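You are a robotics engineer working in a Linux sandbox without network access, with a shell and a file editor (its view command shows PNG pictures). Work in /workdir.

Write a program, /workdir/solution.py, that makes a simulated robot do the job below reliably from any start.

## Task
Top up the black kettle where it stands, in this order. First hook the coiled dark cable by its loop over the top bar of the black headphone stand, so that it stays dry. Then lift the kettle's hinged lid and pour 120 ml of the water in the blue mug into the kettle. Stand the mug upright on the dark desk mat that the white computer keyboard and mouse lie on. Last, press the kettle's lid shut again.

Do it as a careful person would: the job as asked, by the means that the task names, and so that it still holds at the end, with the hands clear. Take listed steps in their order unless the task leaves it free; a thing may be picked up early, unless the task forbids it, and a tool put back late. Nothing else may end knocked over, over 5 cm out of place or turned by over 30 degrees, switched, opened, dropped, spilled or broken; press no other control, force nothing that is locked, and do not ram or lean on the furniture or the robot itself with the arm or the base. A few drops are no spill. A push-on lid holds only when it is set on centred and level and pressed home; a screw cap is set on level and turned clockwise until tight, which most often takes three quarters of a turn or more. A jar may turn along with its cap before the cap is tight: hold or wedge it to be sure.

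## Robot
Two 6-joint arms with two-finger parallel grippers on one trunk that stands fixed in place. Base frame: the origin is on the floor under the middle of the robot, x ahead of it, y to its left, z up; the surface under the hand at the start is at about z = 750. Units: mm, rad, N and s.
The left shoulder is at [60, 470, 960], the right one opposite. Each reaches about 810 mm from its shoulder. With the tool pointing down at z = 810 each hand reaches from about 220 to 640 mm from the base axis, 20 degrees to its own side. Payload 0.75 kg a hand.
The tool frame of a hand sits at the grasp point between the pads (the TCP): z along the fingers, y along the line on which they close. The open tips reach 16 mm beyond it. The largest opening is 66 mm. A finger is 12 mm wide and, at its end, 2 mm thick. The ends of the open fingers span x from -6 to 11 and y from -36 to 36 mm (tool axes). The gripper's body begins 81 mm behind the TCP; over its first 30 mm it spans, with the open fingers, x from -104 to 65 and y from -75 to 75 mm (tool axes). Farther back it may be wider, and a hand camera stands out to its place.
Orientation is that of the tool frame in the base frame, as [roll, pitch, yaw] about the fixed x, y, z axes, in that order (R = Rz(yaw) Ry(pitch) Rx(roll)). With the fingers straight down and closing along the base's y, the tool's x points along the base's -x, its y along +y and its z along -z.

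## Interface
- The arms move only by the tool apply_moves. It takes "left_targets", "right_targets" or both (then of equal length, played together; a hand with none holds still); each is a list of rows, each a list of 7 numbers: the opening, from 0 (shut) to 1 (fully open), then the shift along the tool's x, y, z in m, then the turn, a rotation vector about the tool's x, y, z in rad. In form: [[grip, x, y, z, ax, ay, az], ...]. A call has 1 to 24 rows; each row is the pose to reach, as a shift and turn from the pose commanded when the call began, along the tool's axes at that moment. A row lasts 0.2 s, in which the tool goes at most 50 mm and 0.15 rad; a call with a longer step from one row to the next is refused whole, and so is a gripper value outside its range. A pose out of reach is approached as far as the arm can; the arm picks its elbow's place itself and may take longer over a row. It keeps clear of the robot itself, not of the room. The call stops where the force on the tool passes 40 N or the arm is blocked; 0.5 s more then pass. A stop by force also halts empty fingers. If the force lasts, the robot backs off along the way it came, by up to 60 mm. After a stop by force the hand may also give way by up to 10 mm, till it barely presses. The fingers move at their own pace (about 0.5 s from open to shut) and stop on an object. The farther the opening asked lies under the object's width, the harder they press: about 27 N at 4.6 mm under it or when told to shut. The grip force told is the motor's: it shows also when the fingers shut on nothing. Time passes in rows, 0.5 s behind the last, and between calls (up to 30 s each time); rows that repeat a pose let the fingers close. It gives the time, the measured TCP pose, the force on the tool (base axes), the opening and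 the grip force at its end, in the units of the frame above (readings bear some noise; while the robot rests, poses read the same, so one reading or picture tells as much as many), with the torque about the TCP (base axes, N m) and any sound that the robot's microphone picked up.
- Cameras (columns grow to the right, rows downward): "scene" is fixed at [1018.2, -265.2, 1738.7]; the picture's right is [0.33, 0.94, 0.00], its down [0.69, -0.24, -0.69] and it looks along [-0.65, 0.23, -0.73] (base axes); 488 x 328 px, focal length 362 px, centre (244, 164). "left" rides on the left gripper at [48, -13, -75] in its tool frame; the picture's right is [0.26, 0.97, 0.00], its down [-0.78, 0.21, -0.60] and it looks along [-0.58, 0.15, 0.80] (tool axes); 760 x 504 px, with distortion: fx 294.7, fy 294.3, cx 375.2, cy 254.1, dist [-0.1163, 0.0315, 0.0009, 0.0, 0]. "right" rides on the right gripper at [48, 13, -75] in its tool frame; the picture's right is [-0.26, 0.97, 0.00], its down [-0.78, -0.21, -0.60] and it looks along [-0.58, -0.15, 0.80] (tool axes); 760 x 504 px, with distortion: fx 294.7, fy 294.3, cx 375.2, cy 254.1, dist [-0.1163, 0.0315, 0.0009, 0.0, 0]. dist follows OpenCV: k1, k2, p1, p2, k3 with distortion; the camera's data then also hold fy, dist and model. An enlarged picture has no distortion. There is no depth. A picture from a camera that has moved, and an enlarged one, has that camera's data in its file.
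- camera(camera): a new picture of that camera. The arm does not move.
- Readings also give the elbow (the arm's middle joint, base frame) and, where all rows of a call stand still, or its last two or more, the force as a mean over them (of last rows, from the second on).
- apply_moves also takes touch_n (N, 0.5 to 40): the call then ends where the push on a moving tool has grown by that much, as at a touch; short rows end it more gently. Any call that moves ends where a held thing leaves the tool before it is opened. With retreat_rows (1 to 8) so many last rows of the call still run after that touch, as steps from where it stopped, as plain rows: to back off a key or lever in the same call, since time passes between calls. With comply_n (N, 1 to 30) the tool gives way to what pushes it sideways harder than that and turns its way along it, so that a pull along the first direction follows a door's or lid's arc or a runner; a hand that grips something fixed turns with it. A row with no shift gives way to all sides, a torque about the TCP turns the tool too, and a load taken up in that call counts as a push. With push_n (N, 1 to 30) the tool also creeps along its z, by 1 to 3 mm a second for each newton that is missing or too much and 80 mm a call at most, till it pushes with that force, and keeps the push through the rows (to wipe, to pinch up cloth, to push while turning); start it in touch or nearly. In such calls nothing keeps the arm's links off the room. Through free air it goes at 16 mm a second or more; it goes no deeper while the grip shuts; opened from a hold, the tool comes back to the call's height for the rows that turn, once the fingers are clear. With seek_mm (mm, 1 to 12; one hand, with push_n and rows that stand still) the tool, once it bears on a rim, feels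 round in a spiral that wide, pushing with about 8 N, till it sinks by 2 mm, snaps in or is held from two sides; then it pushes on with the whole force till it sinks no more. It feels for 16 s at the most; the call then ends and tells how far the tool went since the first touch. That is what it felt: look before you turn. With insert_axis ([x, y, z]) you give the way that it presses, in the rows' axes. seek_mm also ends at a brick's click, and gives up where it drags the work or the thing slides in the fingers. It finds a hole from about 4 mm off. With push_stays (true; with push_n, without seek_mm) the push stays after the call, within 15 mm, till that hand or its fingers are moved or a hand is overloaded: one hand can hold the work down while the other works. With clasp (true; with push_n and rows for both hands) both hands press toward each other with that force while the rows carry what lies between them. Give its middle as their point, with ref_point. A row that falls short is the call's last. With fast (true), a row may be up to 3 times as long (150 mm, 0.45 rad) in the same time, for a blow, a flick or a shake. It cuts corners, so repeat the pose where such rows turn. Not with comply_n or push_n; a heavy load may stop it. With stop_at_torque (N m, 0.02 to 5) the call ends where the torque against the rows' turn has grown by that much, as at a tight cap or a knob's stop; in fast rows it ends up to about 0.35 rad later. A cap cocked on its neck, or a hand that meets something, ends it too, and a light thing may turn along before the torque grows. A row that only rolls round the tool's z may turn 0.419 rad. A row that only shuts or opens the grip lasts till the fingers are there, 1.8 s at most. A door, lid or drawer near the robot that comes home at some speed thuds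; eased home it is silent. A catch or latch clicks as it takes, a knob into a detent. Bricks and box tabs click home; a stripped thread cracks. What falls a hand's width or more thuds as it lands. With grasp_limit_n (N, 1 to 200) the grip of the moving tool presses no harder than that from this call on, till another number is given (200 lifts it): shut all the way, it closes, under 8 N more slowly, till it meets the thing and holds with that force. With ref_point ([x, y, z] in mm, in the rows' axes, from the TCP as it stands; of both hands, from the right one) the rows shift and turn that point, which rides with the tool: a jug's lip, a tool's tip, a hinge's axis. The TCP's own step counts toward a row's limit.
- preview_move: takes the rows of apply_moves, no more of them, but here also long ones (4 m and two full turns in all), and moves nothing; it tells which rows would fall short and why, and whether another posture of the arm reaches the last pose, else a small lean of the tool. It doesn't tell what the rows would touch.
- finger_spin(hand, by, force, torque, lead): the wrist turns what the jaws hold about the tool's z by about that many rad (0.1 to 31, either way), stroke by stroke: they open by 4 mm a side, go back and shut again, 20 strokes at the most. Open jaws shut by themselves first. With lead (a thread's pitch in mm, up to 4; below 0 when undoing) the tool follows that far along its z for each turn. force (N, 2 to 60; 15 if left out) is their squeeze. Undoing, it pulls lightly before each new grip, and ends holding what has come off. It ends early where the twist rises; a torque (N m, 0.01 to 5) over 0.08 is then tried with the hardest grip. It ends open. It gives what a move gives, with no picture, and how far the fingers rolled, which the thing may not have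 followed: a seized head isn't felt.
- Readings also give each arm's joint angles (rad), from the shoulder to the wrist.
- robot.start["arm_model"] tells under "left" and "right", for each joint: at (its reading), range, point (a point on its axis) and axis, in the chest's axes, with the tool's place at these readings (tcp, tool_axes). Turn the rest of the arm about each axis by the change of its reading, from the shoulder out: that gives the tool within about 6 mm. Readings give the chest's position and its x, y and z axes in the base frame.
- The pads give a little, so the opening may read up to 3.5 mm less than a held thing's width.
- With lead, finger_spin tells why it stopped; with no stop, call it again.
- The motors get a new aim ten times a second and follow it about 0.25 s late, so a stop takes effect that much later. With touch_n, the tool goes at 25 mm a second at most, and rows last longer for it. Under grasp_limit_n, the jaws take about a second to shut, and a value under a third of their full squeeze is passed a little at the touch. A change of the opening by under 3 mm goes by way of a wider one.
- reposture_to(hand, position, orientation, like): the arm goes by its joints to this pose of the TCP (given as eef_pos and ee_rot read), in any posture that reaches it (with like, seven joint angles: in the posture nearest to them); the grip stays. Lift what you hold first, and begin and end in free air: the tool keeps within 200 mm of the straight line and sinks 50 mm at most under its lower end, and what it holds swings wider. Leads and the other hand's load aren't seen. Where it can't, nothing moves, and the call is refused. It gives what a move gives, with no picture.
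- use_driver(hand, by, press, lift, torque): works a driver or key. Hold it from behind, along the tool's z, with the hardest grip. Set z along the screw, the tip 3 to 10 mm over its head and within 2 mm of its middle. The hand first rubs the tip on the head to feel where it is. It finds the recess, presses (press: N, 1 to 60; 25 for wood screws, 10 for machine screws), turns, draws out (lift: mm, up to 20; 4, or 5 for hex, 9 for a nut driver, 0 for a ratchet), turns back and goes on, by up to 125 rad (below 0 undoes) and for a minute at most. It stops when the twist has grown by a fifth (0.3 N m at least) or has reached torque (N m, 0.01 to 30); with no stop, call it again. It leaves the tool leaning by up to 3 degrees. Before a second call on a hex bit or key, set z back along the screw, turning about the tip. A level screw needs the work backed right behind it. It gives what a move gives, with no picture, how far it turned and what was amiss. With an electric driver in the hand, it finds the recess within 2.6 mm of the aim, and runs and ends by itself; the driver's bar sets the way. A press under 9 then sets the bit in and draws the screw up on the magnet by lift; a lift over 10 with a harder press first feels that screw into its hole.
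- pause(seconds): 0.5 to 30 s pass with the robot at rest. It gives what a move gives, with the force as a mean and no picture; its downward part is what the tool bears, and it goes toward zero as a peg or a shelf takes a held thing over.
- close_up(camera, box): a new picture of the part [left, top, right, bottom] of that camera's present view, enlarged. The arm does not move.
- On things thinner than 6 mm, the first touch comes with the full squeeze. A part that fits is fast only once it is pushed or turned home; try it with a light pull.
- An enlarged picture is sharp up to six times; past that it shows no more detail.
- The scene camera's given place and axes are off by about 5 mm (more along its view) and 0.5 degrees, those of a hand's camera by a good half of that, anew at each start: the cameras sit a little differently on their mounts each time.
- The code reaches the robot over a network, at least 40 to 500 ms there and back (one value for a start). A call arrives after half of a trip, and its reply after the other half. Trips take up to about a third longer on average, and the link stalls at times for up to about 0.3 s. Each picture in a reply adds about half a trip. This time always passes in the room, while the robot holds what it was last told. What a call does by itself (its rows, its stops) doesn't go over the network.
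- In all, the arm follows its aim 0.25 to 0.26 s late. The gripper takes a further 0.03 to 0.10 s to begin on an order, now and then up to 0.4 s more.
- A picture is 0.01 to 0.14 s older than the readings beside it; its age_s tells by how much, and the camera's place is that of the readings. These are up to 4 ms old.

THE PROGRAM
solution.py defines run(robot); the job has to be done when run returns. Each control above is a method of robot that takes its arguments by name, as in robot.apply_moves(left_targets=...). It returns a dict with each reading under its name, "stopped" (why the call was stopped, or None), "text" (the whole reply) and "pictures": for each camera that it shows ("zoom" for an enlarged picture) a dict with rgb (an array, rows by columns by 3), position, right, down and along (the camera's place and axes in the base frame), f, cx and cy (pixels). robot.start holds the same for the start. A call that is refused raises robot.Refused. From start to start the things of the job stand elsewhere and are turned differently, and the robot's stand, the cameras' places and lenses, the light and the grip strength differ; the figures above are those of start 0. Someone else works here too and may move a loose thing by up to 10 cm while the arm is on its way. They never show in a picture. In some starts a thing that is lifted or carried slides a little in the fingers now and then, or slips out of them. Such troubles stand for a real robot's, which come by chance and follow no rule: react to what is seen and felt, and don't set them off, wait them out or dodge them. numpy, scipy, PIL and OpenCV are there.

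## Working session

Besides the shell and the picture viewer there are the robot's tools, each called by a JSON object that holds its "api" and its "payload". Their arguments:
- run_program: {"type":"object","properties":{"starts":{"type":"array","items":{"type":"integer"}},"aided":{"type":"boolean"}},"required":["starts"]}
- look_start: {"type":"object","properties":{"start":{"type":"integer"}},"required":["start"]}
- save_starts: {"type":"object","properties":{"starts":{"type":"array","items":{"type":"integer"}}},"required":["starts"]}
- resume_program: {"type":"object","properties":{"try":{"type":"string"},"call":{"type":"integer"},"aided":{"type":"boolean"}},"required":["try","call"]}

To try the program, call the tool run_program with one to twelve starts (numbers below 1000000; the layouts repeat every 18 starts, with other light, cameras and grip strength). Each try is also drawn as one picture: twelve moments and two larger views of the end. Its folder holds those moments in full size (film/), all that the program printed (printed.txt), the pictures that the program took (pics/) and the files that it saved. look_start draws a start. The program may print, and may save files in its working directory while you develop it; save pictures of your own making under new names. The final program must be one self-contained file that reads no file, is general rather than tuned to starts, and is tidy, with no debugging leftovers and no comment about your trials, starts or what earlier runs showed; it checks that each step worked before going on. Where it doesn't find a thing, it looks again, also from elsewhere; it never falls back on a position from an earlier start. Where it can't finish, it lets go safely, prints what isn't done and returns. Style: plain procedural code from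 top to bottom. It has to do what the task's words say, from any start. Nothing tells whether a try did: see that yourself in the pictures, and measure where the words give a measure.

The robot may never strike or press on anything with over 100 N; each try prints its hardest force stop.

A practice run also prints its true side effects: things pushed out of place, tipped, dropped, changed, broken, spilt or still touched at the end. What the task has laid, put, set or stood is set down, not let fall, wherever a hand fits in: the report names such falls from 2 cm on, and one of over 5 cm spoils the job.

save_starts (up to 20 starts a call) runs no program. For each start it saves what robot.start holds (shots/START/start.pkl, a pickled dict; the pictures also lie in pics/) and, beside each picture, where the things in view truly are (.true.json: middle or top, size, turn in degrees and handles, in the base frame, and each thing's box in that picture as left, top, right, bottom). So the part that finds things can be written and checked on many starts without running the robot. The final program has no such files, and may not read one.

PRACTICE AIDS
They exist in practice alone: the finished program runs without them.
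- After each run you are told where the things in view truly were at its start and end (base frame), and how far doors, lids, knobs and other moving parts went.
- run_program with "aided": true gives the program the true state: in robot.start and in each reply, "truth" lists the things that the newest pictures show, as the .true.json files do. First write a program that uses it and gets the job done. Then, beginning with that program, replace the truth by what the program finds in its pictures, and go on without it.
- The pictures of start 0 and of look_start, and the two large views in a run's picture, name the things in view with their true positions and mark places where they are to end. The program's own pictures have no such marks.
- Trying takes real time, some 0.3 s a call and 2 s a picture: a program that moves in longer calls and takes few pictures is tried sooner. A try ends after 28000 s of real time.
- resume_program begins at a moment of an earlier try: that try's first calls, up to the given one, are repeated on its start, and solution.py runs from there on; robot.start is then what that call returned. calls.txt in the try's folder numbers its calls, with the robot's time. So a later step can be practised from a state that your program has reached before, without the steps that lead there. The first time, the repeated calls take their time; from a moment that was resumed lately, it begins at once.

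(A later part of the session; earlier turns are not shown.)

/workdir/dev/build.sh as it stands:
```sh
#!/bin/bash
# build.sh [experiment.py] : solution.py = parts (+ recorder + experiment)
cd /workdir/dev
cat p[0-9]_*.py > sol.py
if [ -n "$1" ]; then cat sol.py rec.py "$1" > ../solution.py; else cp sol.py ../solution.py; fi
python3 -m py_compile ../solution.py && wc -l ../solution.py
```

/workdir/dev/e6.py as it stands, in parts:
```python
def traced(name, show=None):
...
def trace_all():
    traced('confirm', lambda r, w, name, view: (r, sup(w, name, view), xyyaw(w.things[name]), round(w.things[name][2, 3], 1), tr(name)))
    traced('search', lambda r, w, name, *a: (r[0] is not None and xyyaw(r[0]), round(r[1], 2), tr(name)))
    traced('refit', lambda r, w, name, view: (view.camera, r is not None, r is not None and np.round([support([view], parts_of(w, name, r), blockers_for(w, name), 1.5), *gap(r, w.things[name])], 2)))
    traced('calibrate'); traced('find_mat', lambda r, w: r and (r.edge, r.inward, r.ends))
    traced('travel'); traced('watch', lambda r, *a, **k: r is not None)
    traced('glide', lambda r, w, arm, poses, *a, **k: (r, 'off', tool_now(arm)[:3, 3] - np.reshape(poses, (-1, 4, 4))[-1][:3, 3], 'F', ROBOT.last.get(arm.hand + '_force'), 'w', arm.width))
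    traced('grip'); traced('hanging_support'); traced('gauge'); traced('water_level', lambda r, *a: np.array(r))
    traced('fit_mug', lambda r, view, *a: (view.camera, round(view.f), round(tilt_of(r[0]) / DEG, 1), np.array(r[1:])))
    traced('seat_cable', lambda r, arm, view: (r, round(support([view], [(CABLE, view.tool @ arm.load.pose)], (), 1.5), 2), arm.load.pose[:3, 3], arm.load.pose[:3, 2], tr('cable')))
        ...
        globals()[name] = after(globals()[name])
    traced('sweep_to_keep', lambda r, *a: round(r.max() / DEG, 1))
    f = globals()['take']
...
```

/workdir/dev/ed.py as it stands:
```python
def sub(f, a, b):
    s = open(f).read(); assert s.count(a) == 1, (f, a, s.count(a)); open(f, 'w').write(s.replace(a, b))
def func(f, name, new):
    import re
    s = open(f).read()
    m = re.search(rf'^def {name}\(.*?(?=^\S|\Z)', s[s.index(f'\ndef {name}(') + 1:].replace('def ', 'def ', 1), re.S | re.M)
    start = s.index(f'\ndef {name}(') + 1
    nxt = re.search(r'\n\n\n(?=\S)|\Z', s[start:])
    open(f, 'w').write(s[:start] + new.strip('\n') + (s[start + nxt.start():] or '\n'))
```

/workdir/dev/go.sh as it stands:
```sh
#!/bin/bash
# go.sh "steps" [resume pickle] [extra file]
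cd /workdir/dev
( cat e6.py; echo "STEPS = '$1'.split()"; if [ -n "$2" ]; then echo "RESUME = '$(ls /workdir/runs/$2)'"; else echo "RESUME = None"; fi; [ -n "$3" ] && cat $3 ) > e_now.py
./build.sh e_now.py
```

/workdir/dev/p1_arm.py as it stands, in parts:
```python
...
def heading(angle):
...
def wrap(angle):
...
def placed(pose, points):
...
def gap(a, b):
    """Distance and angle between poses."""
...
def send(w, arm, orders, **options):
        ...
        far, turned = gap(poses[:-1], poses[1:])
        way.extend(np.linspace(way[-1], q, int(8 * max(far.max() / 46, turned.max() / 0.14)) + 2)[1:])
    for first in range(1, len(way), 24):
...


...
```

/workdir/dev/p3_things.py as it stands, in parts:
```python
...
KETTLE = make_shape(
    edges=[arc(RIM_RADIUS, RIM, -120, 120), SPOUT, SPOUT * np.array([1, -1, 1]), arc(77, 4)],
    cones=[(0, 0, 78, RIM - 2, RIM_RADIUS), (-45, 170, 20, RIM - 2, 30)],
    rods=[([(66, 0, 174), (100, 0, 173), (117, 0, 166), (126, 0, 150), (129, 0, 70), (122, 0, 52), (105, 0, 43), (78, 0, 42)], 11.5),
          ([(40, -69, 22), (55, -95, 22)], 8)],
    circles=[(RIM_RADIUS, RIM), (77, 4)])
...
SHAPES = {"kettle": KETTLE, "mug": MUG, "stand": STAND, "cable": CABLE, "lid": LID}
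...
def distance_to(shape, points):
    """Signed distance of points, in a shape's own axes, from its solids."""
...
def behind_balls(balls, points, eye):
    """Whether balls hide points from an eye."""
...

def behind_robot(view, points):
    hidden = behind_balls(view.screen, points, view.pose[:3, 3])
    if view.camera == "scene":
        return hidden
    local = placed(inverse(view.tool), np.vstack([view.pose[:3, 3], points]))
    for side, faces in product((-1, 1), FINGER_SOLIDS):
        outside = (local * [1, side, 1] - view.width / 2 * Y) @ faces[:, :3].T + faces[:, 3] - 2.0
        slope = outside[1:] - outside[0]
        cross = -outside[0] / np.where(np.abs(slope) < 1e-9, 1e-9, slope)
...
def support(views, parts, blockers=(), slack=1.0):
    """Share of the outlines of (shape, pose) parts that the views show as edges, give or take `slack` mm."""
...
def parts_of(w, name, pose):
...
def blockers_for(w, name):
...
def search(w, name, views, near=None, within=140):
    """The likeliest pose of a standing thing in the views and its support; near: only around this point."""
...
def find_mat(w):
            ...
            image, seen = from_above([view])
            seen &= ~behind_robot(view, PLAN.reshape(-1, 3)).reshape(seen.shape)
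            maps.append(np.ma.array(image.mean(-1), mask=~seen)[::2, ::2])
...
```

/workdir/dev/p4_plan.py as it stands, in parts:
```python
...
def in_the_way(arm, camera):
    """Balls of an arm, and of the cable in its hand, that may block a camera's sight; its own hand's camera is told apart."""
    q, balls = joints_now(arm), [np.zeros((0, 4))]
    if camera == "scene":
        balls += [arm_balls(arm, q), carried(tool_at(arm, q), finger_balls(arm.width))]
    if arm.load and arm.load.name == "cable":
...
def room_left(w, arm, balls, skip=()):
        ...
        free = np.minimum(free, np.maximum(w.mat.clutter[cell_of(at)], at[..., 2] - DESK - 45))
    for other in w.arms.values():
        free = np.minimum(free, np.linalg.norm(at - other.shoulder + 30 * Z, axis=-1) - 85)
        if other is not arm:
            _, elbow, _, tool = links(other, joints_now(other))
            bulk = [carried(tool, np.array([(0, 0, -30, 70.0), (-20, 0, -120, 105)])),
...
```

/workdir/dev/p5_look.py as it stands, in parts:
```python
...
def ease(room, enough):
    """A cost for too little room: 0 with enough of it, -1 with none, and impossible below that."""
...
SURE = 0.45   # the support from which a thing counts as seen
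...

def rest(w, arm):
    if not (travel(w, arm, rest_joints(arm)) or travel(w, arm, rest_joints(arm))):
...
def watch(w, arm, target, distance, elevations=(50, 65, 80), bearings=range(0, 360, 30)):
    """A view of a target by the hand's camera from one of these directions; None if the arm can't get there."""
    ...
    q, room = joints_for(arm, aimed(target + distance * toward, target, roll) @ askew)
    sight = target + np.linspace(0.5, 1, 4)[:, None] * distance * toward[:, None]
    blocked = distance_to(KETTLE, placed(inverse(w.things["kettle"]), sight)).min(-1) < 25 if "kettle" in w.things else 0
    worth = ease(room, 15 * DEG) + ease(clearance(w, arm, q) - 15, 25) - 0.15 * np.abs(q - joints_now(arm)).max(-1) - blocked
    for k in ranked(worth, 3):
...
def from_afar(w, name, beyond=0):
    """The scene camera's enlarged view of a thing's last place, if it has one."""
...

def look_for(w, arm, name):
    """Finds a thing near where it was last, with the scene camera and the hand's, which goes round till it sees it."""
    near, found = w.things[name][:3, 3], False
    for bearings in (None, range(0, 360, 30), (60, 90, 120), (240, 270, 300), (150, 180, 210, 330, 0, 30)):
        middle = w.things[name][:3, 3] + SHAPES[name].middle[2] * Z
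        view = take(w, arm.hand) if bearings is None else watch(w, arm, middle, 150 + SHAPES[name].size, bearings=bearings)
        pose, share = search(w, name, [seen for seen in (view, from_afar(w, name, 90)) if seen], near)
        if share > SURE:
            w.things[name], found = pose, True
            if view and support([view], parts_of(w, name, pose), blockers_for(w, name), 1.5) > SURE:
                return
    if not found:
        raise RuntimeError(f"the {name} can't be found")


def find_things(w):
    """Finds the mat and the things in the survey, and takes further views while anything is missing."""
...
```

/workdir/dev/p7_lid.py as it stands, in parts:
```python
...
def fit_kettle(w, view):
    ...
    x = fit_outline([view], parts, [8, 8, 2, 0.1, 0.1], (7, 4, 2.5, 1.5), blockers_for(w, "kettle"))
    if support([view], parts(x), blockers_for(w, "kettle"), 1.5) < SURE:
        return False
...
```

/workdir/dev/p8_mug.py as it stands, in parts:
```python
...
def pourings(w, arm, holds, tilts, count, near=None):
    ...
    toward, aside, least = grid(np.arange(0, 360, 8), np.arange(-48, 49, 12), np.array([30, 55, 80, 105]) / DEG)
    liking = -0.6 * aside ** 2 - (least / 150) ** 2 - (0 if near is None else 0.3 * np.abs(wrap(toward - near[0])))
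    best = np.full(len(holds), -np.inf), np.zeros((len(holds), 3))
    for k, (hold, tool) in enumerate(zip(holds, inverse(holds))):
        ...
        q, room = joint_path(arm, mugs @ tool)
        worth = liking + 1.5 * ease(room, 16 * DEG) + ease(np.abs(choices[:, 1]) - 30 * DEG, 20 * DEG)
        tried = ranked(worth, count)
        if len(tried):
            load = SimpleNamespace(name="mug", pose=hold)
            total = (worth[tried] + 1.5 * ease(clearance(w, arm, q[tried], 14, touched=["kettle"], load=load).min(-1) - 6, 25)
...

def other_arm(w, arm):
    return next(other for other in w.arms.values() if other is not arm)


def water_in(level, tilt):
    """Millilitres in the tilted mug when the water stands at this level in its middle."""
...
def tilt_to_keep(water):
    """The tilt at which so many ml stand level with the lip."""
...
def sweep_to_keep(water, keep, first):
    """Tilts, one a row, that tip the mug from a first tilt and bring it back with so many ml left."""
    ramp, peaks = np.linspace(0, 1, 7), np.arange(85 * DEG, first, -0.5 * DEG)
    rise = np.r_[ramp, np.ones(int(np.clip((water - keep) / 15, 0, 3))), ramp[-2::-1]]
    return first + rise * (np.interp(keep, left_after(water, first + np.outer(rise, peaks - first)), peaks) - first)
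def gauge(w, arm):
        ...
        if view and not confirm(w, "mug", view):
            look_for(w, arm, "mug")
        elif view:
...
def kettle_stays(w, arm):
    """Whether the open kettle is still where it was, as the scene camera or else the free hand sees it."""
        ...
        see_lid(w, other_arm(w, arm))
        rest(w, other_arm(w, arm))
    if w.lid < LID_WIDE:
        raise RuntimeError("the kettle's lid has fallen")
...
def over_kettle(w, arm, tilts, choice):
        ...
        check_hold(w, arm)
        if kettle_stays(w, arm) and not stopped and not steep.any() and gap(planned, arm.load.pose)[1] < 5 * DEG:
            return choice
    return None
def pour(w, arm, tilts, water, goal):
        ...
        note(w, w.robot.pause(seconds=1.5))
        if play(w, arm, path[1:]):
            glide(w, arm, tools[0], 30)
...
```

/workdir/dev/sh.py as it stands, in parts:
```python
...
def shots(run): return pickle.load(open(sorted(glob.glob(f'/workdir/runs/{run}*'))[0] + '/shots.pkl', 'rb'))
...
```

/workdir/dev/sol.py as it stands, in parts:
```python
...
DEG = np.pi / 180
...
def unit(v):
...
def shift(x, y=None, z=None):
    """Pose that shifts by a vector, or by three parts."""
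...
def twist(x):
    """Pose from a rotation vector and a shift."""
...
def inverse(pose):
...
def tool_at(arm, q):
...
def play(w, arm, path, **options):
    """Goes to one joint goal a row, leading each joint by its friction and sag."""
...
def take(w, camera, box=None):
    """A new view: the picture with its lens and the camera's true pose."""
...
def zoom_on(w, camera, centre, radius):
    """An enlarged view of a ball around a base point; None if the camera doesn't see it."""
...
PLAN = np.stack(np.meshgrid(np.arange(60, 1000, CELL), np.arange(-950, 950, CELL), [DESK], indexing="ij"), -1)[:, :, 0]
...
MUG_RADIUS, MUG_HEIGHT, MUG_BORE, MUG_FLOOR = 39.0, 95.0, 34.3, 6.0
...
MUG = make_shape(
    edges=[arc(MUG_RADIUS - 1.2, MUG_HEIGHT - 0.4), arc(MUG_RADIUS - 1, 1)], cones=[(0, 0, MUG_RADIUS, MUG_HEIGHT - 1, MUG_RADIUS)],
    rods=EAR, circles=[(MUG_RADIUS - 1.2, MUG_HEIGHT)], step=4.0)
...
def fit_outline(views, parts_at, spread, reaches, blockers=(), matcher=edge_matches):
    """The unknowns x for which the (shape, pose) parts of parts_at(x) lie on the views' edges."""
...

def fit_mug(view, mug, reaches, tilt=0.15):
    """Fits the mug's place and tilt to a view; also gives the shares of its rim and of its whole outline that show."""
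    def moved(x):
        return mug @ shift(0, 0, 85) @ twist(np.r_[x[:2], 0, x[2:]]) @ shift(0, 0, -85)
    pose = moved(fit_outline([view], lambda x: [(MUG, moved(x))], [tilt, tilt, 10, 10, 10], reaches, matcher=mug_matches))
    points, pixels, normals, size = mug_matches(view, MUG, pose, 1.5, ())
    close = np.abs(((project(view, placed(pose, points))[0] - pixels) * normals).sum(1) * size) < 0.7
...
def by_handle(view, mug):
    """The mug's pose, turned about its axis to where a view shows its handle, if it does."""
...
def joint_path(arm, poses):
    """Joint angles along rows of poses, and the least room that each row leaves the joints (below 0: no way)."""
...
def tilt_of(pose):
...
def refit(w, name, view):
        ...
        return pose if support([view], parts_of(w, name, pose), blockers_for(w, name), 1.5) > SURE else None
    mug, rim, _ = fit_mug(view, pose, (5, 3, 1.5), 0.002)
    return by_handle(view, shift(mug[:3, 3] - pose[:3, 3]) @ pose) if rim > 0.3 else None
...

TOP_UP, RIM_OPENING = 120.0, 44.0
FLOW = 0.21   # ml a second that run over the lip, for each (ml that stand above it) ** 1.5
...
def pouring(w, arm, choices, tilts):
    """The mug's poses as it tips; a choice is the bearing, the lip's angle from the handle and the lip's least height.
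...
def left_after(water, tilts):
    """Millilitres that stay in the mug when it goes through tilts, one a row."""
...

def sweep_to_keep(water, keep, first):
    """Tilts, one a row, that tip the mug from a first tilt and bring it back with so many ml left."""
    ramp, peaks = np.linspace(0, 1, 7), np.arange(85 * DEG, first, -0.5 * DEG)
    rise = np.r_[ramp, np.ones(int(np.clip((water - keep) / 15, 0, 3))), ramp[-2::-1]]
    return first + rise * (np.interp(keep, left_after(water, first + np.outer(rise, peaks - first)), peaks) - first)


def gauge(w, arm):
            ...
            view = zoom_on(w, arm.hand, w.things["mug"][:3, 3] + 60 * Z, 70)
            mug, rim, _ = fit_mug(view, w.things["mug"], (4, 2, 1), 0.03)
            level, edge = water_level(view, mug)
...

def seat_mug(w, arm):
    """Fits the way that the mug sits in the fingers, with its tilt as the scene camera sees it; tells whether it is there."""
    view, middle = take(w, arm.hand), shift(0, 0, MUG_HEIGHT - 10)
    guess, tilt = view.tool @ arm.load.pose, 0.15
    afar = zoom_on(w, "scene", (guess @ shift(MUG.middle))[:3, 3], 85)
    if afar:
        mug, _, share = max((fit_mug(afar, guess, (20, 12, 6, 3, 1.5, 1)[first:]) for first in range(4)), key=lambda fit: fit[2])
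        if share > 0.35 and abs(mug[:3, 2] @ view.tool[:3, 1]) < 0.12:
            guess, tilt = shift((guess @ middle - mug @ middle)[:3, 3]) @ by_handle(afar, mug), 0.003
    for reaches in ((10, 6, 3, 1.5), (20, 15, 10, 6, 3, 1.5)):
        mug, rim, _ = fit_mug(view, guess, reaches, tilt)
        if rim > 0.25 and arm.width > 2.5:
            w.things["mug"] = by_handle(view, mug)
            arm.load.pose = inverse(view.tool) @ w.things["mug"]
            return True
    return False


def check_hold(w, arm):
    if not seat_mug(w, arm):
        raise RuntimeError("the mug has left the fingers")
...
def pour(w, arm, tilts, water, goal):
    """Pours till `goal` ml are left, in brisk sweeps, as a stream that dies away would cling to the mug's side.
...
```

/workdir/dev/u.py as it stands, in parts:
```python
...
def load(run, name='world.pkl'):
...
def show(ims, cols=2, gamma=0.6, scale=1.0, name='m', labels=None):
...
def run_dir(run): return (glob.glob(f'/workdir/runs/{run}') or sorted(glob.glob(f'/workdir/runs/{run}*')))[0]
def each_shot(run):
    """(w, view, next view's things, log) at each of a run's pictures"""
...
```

```bash
cd /workdir/dev; python3 - <<'EOF'
from ed import *
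sub('p3_things.py', '''def fit_mug(view, mug, reaches, tilt=0.15):
    """Fits the mug's place and tilt to a view; also gives the shares of its rim and of its whole outline that show."""
    def moved(x):
        return mug @ shift(0, 0, 85) @ twist(np.r_[x[:2], 0, x[2:]]) @ shift(0, 0, -85)
    pose = moved(fit_outline([view], lambda x: [(MUG, moved(x))], [tilt, tilt, 10, 10, 10], reaches, matcher=mug_matches))
''', '''def fit_mug(view, mug, reaches, tilts, axis=X):
    """Fits the mug's place and tilt to a view; also gives the shares of its rim and of its whole outline that show.
    tilts: about how far it may tilt around a base axis, and across that."""
    def moved(x):
        return mug @ shift(0, 0, 85) @ twist(np.r_[x[0] * around + x[1] * np.cross(Z, around), x[2:]]) @ shift(0, 0, -85)
    around = unit(axis @ mug[:3, :3] * [1, 1, 0])
    pose = moved(fit_outline([view], lambda x: [(MUG, moved(x))], [*tilts, 10, 10, 10], reaches, matcher=mug_matches))
''')
sub('p5_look.py', 'fit_mug(view, pose, (5, 3, 1.5), 0.002)', 'fit_mug(view, pose, (5, 3, 1.5), (0.002, 0.002))')
sub('p8_mug.py', 'fit_mug(view, w.things["mug"], (4, 2, 1), 0.03)', 'fit_mug(view, w.things["mug"], (4, 2, 1), (0.03, 0.03))')
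func('p8_mug.py', 'seat_mug', '''
def seat_mug(w, arm):
    """Fits the way that the mug sits in the fingers, with its tilt as the scene camera sees it; tells whether it is there.
    It may swivel between the pads, but can hardly rock."""
    view, middle = take(w, arm.hand), shift(0, 0, MUG_HEIGHT - 10)
    guess, tilts, pads = view.tool @ arm.load.pose, (0.15, ROCK[0]), view.tool[:3, 1]
    afar = zoom_on(w, "scene", (guess @ shift(MUG.middle))[:3, 3], 85)
    if afar:
        fits = [fit_mug(afar, guess, (20, 12, 6, 3, 1.5, 1)[first:], (0.15, ROCK[1]), pads) for first in range(4)]
        mug, _, share = max(fits, key=lambda fit: fit[2])
        if share > ROCK[2] and abs(mug[:3, 2] @ pads) < 0.1:
            guess, tilts = shift((guess @ middle - mug @ middle)[:3, 3]) @ by_handle(afar, mug), (0.003, 0.003)
    for reaches in ((10, 6, 3, 1.5), (20, 15, 10, 6, 3, 1.5)):
        mug, rim, _ = fit_mug(view, guess, reaches, tilts, pads)
        if rim > 0.25 and arm.width > 2.5:
            w.things["mug"] = by_handle(view, mug)
            arm.load.pose = inverse(view.tool) @ w.things["mug"]
            return True
    return False
''')
sub('p8_mug.py', 'TOP_UP, RIM_OPENING', 'ROCK = [0.004, 0.05, 0.3]\nTOP_UP, RIM_OPENING')
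EOF
./build.sh; cat > t68.py <<'EOF'
from u import *
import sol
sol.ROCK[:] = map(float, sys.argv[1].split(','))
E = []
for run in sys.argv[2:]:
    out = []; prev = None; own = [None, None]
    for w, v, nxt, L in each_shot(run):
        h = [h for h in v.loads if v.loads[h] and v.loads[h][0] == 'mug']
        if not h: own = [None, None]
        if h and v.camera == 'scene' and prev is not None and prev.camera == h[0] and prev.call == v.call - 1:
            arm = w.arms[h[0]]; old = arm.load.pose
            tr = [t for e in L[v.call - 1:v.call + 1] for t in e[2].get('truth', []) if t['name'] == 'mug']
            sol.take = lambda w, c, p=prev: p
            res = []
            for k, afar in enumerate((v, None)):
                sol.zoom_on = lambda *a: afar; arm.load.pose = old if own[k] is None else own[k]
                ok = seat_mug(w, arm); res.append(tilt_of(w.things['mug']) / DEG - tr[-1].get('tilt', 0) if ok else np.nan); own[k] = arm.load.pose
            if tr[-1].get('tilt', 0) > 30: out.append(f"{v.call}: {res[0]:+.1f}/{res[1]:+.1f}"); E.append(res)
        prev = v
    print(run, ' | '.join(out), flush=True)
print('mean', np.mean(E, 0), 'std', np.std(E, 0))
EOF
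(python3 t68.py 0.004,0.05,0.3 024_start{0,6,8,9} 021_start7 > /tmp/a.txt &  python3 t68.py 0.004,0.05,0.3 024_start{10,12,13,14} 020_start17 > /tmp/b.txt; wait); cat /tmp/a.txt /tmp/b.txt
```

```text
1880 ../solution.py
024_start0 138: -0.1/+0.1 | 142: -0.5/-0.1 | 149: -0.7/+0.6
024_start6 110: +1.2/+0.9 | 118: +0.7/+4.1 | 125: -0.1/+4.3 | 136: -0.5/+4.4
024_start8 110: +0.4/+1.6 | 114: +0.4/-0.2 | 125: +0.1/-2.5
024_start9 133: -0.1/-0.4 | 139: +0.0/-3.9 | 145: -0.4/-0.6 | 152: +0.1/-0.1
024_start10 108: +0.1/+0.1 | 118: -0.3/-0.1
024_start12 110: -0.8/-2.2 | 114: -0.8/-2.1 | 121: -0.1/-1.2
024_start13 106: -0.4/+3.6 | 110: +0.3/+5.0 | 117: -0.4/+4.8
024_start14 108: -0.4/-2.4 | 116: +0.0/-0.7 | 121: -0.8/-8.0 | 128: -0.6/+nan | 133: -0.3/-2.2 | 137: -0.5/-1.3
020_start17 23: -0.8/-13.4 | 29: -0.2/-0.1 | 36: +0.7/+0.7 | 40: -0.3/+0.0 | 44: -0.0/+0.4
mean [-0.31   nan] std [0.41  nan]Traceback (most recent call last):
  File "/workdir/dev/t68.py", line 7, in <module>
    for w, v, nxt, L in each_shot(run):
                        ~~~~~~~~~^^^^^
  File "/workdir/dev/u.py", line 64, in each_shot
    ck = [c for c in ('fail', 'shut_lid', 'open_lid', 'hang_cable', 'find_things') if os.path.exists(f'{d}/{c}.pkl')][0]
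         ~~~~~~~~~~~~~~~~~~~~~~~~~~~~~~~~~~~~~~~~~~~~~~~~~~~~~~~~~~~~~~~~~~~~~~~~~~~~~~~~~~~~~~~~~~~~~~~~~~~~~~~~~~~~^^^
IndexError: list index out of range
```

```bash
cd /workdir/dev; cat > t69.py <<'EOF'
from u import *
ims = []; lab = []
for a in sys.argv[1:]:
    run, c = a.split(':')
    v = next(v for v in pickle.load(open(run_dir(run) + '/shots.pkl', 'rb')) if v.call == int(c))
    ims.append(cv2.resize(v.rgb, (488, 328), interpolation=cv2.INTER_AREA)); lab.append(a); print(a, v.pose[:3, 3].round())
show(ims, 3, 0.7, labels=lab)
EOF
python3 t69.py 024_start10:108 024_start10:109 024_start6:125 024_start6:98 024_start9:115 024_start0:163
```

```text
024_start10:108 [ 397.  614. 1720.]
024_start10:109 [ 397.  614. 1720.]
024_start6:125 [ 756.  518. 1726.]
024_start6:98 [ 756.  518. 1726.]
024_start9:115 [ 733.  668. 1591.]
024_start0:163 [1023. -247. 1740.]
```

View /workdir/pics/m.png

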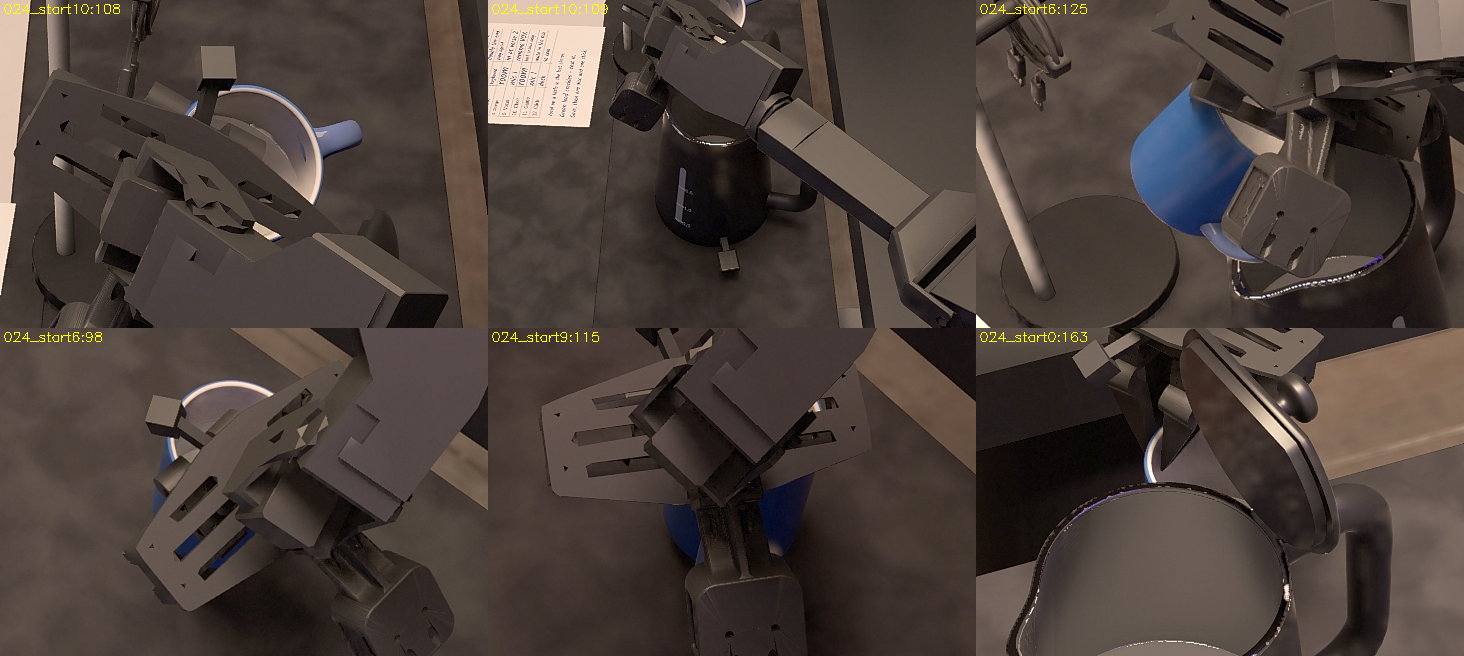

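```bash
cd /workdir/dev; python3 - <<'EOF'
from ed import *
sub('p3_things.py', '''def behind_robot(view, points):
    hidden = behind_balls(view.screen, points, view.pose[:3, 3])
    if view.camera == "scene":
        return hidden
    local =''', '''def behind_robot(view, points):
    hidden = behind_balls(view.screen, points, view.pose[:3, 3])
    return hidden if view.camera == "scene" else hidden | behind_fingers(view, points)


def behind_fingers(view, points):
    hidden = np.zeros(len(points), bool)
    local =''')
sub('p3_things.py', 'seen &= ~behind_robot(view, PLAN.reshape', 'seen &= ~behind_fingers(view, PLAN.reshape')
sub('p4_plan.py', '''    """Balls of an arm, and of the cable in its hand, that may block a camera's sight; its own hand's camera is told apart."""''',
 '''    """Balls of an arm that may block another camera's sight than its own, and of the cable in its hand."""''')
sub('p4_plan.py', 'if camera == "scene":\n        balls +=', 'if camera != arm.hand:\n        balls +=')
sub('p8_mug.py', 'ROCK = [0.004, 0.05, 0.3]\n', '')
sub('p8_mug.py', '''def other_arm(w, arm):
    return next(other for other in w.arms.values() if other is not arm)


''', '')
sub('p5_look.py', '''def rest(w, arm):''', '''def other_arm(w, arm):
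    return next(other for other in w.arms.values() if other is not arm)


def rest(w, arm):''')
sub('p7_lid.py', '''    for other in w.arms.values():
        if other is not arm:
            rest(w, other)
''', '''    rest(w, other_arm(w, arm))
''')
sub('p5_look.py', '''    sight = target + np.linspace(0.5, 1, 4)[:, None] * distance * toward[:, None]
    blocked = distance_to(KETTLE, placed(inverse(w.things["kettle"]), sight)).min(-1) < 25 if "kettle" in w.things else 0
''', '''    sight = target + np.linspace(65, distance, 7)[:, None] * toward[:, None]
    blocked = behind_balls(in_the_way(other_arm(w, arm), arm.hand), sight[:, -1], target)
    for shape, pose in parts_of(w, "kettle", w.things["kettle"]):
        blocked |= distance_to(shape, placed(inverse(pose), sight)).min(-1) < 22
''')
func('p5_look.py', 'look_for', '''
def look_for(w, arm, name):
    """Finds a thing near where it was last, with the scene camera and the hand's, which goes round till it sees it."""
    near, found = w.things[name][:3, 3], False
    for number, side in enumerate((0, 0, 90, 270, 180, 45, 315)):
        aim = w.things[name][:3, 3] + SHAPES[name].middle[2] * Z + (not found) * 50 * heading(side * DEG)
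        bearings = np.arange(0, 360, 30) if number < 3 else side + np.arange(120, 241, 30)
        view = watch(w, arm, aim, 170 + SHAPES[name].size, bearings=bearings) if number else take(w, arm.hand)
        pose, share = search(w, name, [seen for seen in (view, from_afar(w, name, 90)) if seen], near)
        if share > SURE:
            w.things[name], found = pose, True
            if view and support([view], parts_of(w, name, pose), blockers_for(w, name), 1.5) > SURE:
                return
    if not found:
        raise RuntimeError(f"the {name} can't be found")
''')
func('p8_mug.py', 'seat_mug', '''
def side_views(w, arm, mug):
    """Enlarged views of the held mug, as many as are asked for: the scene camera's and, if it is tilted, the free hand's."""
    centre, free = (mug @ shift(MUG.middle))[:3, 3], other_arm(w, arm)
    yield zoom_on(w, "scene", centre, 85)
    if tilt_of(mug) > 20 * DEG:
        view = watch(w, free, centre, 260, (5, 20, 35)) and zoom_on(w, free.hand, centre, 85)
        rest(w, free)
        yield view


def seat_mug(w, arm):
    """Fits the way that the mug sits in the fingers, with its tilt as seen from the side; tells whether it is there.
    It may swivel between the pads, but can hardly rock."""
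    view, middle = take(w, arm.hand), shift(0, 0, MUG_HEIGHT - 10)
    guess, tilts, pads = view.tool @ arm.load.pose, (0.15, 0.004), view.tool[:3, 1]
    for side in filter(None, side_views(w, arm, guess)):
        fits = [fit_mug(side, guess, (20, 12, 6, 3, 1.5, 1)[first:], (0.15, 0.05), pads) for first in range(4)]
        mug, _, share = max(fits, key=lambda fit: fit[2])
        if share > 0.3 and abs(mug[:3, 2] @ pads) < 0.1:
            guess, tilts = shift((guess @ middle - mug @ middle)[:3, 3]) @ by_handle(side, mug), (0.003, 0.003)
            break
    for reaches in ((10, 6, 3, 1.5), (20, 15, 10, 6, 3, 1.5)):
        mug, rim, _ = fit_mug(view, guess, reaches, tilts, pads)
        if rim > 0.25 and arm.width > 2.5:
            w.things["mug"] = by_handle(view, mug)
            arm.load.pose = inverse(view.tool) @ w.things["mug"]
            return True
    return False
''')
sub('p8_mug.py', '''    liking = -0.6 * aside ** 2 - (least / 150) ** 2 - (0 if near is None else 0.3 * np.abs(wrap(toward - near[0])))
''', '''    liking = -0.6 * aside ** 2 - (least / 150) ** 2
''')
sub('p8_mug.py', '''        worth = liking + 1.5 * ease(room, 16 * DEG) + ease(np.abs(choices[:, 1]) - 30 * DEG, 20 * DEG)
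''', '''        worth = liking + 1.5 * ease(room, 16 * DEG) + ease(np.abs(choices[:, 1]) - 30 * DEG, 20 * DEG)
        if near is not None:
            worth -= 0.6 * np.abs(wrap(choices - near)[:, :2]).sum(1)
''')
sub('p8_mug.py', '''    ramp, peaks = np.linspace(0, 1, 7), np.arange(85 * DEG, first, -0.5 * DEG)
''', '''    ramp = np.linspace(0, 1, int((tilt_to_keep(keep) + 7 * DEG - first) / (7.5 * DEG)) + 2)
    peaks = np.arange(85 * DEG, first, -0.5 * DEG)
''')
sub('p8_mug.py', '''        if kettle_stays(w, arm) and not stopped and not steep.any() and gap(planned, arm.load.pose)[1] < 5 * DEG:
''', '''        if kettle_stays(w, arm) and not stopped and not steep.any() and tilt_of(inverse(planned) @ arm.load.pose) < 5 * DEG:
''')
sub('p7_lid.py', 'blockers_for(w, "kettle"), 1.5) < SURE:', 'blockers_for(w, "kettle"), 1.5) < SURE - 0.05:')
sub('p1_arm.py', 'turned.max() / 0.14)', 'turned.max() / 0.147)')
EOF
./build.sh; python3 - <<'EOF'
from u import *
for full in (175, 183, 190, 200):
    first = min(tilt_to_keep(full) - 7 * DEG, 42 * DEG)
    for water, keep in ((full, full - 60), (full - 60, full - 120), (full - 105, full - 120)):
        print(full, sweep_to_keep(water, keep, first) / DEG)
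EOF
grep -n "def send" -A 8 p1_arm.py
```

```text
1896 ../solution.py
175 [42.   47.75 53.5  59.25 65.   65.   65.   65.   59.25 53.5  47.75 42.  ]
175 [42.   49.2  56.39 63.59 70.78 77.98 77.98 77.98 77.98 70.78 63.59 56.39 49.2  42.  ]
175 [42.   49.26 56.51 63.77 71.02 78.28 78.28 71.02 63.77 56.51 49.26 42.  ]
183 [42.   47.37 52.74 58.11 63.48 63.48 63.48 63.48 58.11 52.74 47.37 42.  ]
183 [42.   48.78 55.57 62.35 69.13 75.91 75.91 75.91 75.91 69.13 62.35 55.57 48.78 42.  ]
183 [42.   48.84 55.68 62.52 69.36 76.2  76.2  69.36 62.52 55.68 48.84 42.  ]
190 [40.62 46.03 51.44 56.85 62.26 62.26 62.26 62.26 56.85 51.44 46.03 40.62]
190 [40.62 47.35 54.08 60.81 67.55 74.28 74.28 74.28 74.28 67.55 60.81 54.08 47.35 40.62]
190 [40.62 47.41 54.2  60.99 67.78 74.57 74.57 67.78 60.99 54.2  47.41 40.62]
200 [38.49 44.   49.52 55.04 60.56 60.56 60.56 60.56 55.04 49.52 44.   38.49]
200 [38.49 45.2  51.92 58.64 65.36 72.08 72.08 72.08 72.08 65.36 58.64 51.92 45.2  38.49]
200 [38.49 45.26 52.04 58.81 65.59 72.37 72.37 65.59 58.81 52.04 45.26 38.49]
196:def send(w, arm, orders, **options):
197-    """Plays motor angles as rows; tells why they were stopped, if they were."""
198-    way = [arm.order]
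199-    for q in orders:
200-        poses = tool_at(arm, np.linspace(way[-1], q, 9))
201-        far, turned = gap(poses[:-1], poses[1:])
202-        way.extend(np.linspace(way[-1], q, int(8 * max(far.max() / 46, turned.max() / 0.147)) + 2)[1:])
203-    for first in range(1, len(way), 24):
204-        steps = inverse(tool_at(arm, arm.order)) @ tool_at(arm, np.array(way[first:first + 24]))
```

```bash
cd /workdir/dev; python3 - <<'EOF'
from ed import *
func('p8_mug.py', 'sweep_to_keep', '''
def sweep_to_keep(water, keep, first):
    """Tilts, one a row, that tip the mug from a first tilt and bring it back with so many ml left."""
    ramp, peaks = np.arange(1, 8) * TIPPING, np.arange(85 * DEG, first, -0.5 * DEG)
    below = np.r_[ramp[::-1], np.zeros(1 + int(np.clip((water - keep) / 15, 0, 3))), ramp]
    return np.maximum(np.interp(keep, left_after(water, np.maximum(peaks - below[:, None], first)), peaks) - below, first)
''')
sub('p8_mug.py', 'TOP_UP, RIM_OPENING = 120.0, 44.0', 'TOP_UP, RIM_OPENING, TIPPING = 120.0, 44.0, 7.3 * DEG')
EOF
./build.sh; cat > t70.py <<'EOF'
from u import *
import sol, re
for n in (0, 6, 8, 9, 10, 12, 13, 14):
    run = f'024_start{n}'
    w = SimpleNamespace(**pickle.load(open(run_dir(run) + '/pour.pkl', 'rb')))
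    arm = next(a for a in w.arms.values() if a.load)
    ch = re.findall(r'pourings 400 \w+ -> .*array\(\[(.*?)\]\)', open(run_dir(run) + '/trace.txt').read())[-1]
    ch = np.array(list(map(float, ch.split(',')))) * [DEG, DEG, 1]
    for water, keep in ((183, 123), (123, 63)):
        tl = sweep_to_keep(water, keep, 42 * DEG)
        path, room = joint_path(arm, pouring(w, arm, ch, tl) @ inverse(arm.load.pose))
        arm.motors = path[0] - arm.offsets
        got = []
        sol.send = lambda w, arm, orders, **k: got.extend(orders)
        play(w, arm, path[1:])
        P = tool_at(arm, np.array(got)); far, turned = gap(P[:-1], P[1:])
        print(n, round(tl.max() / DEG, 1), (turned / DEG).round(1)[turned > 0.01], far.max().round(), 'joint step', (np.abs(np.diff(got, axis=0)).max() / DEG).round())
EOF
python3 t70.py
```

```text
1895 ../solution.py
0 63.8 [5.7 9.1 7.6 8.9 7.5 5.9] 28.0 joint step 15.0
0 76.0 [3.4 8.9 7.6 7.8 7.9 9.1 7.9 7.6 7.5 3.6] 26.0 joint step 20.0
6 63.8 [7.2 9.1 7.6 9.2 7.5 7.4] 24.0 joint step 22.0
6 76.0 [5.  8.8 7.6 7.9 8.2 9.4 8.1 7.6 7.5 4.9] 24.0 joint step 29.0
8 63.8 [7.2 7.1 7.3 7.  7.3 7.7] 32.0 joint step 12.0
8 76.0 [4.8 7.3 7.1 7.4 7.3 7.  7.2 7.3 7.8 4.9] 30.0 joint step 11.0
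9 63.8 [7.6 7.4 7.5 8.2 7.3 7.3] 30.0 joint step 9.0
9 76.0 [5.2 7.4 7.4 7.5 7.4 8.3 7.3 7.3 7.3 4.9] 23.0 joint step 8.0
10 63.8 [6.8 7.  9.8 9.2 6.2 8.5] 29.0 joint step 19.0
10 76.0 [4.2 7.4 8.7 9.  6.8 6.4 9.7 8.  6.1 5.5] 29.0 joint step 17.0
12 63.8 [4.8 7.8 7.5 8.  6.9 5.2] 28.0 joint step 26.0
12 76.0 [2.4 7.  8.5 6.6 7.  8.3 6.5 6.9 5.2 4.7] 26.0 joint step 28.0
13 63.8 [7.4 7.2 7.3 7.9 7.2 7.1] 29.0 joint step 8.0
13 76.0 [5.  7.2 7.2 7.3 7.2 8.  7.1 7.1 7.2 4.8] 22.0 joint step 8.0
14 63.8 [6.7 9.4 7.6 9.2 7.5 6.4] 27.0 joint step 18.0
14 76.0 [4.2 8.7 7.6 7.8 8.  9.3 8.  7.7 7.5 4.5] 24.0 joint step 24.0
```

```bash
cd /workdir/dev; python3 - <<'EOF'
from ed import *
sub('p1_arm.py', '''    way = [arm.order]
''', '''    way, stride = [arm.order], 2 if options.get("fast") else 1
''')
sub('p1_arm.py', 'int(8 * max(far.max() / 46, turned.max() / 0.147)) + 2)', 'int(8 / stride * max(far.max() / 46, turned.max() / 0.14)) + 2)')
sub('p8_mug.py', '7.3 * DEG', '8 * DEG')
sub('p8_mug.py', 'if play(w, arm, path[1:]):', 'if play(w, arm, path[1:], fast=True):')
sub('p8_mug.py', 'np.arange(1, 8) * TIPPING', 'np.arange(1, 7) * TIPPING')
sub('e6.py', "    traced('sweep_to_keep',", "    traced('play', lambda r, w, arm, path, **k: (r, ROBOT.log[-1][2]['time'] - ROBOT.log[-2][2]['time'], len(path))) if 0 else None\n    traced('sweep_to_keep',")
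sub('e6.py', "traced('fit_mug', lambda r, view, *a: (view.camera, round(view.f), round(tilt_of(r[0]) / DEG, 1), np.array(r[1:])))", "traced('fit_mug', lambda r, view, *a: (view.camera, round(view.f), round(tilt_of(r[0]) / DEG, 1), np.array(r[1:])))")
EOF
./go.sh "survey find_things hang_cable open_lid top_up mug_to_mat shut_lid"
```

```text
2001 ../solution.py
```

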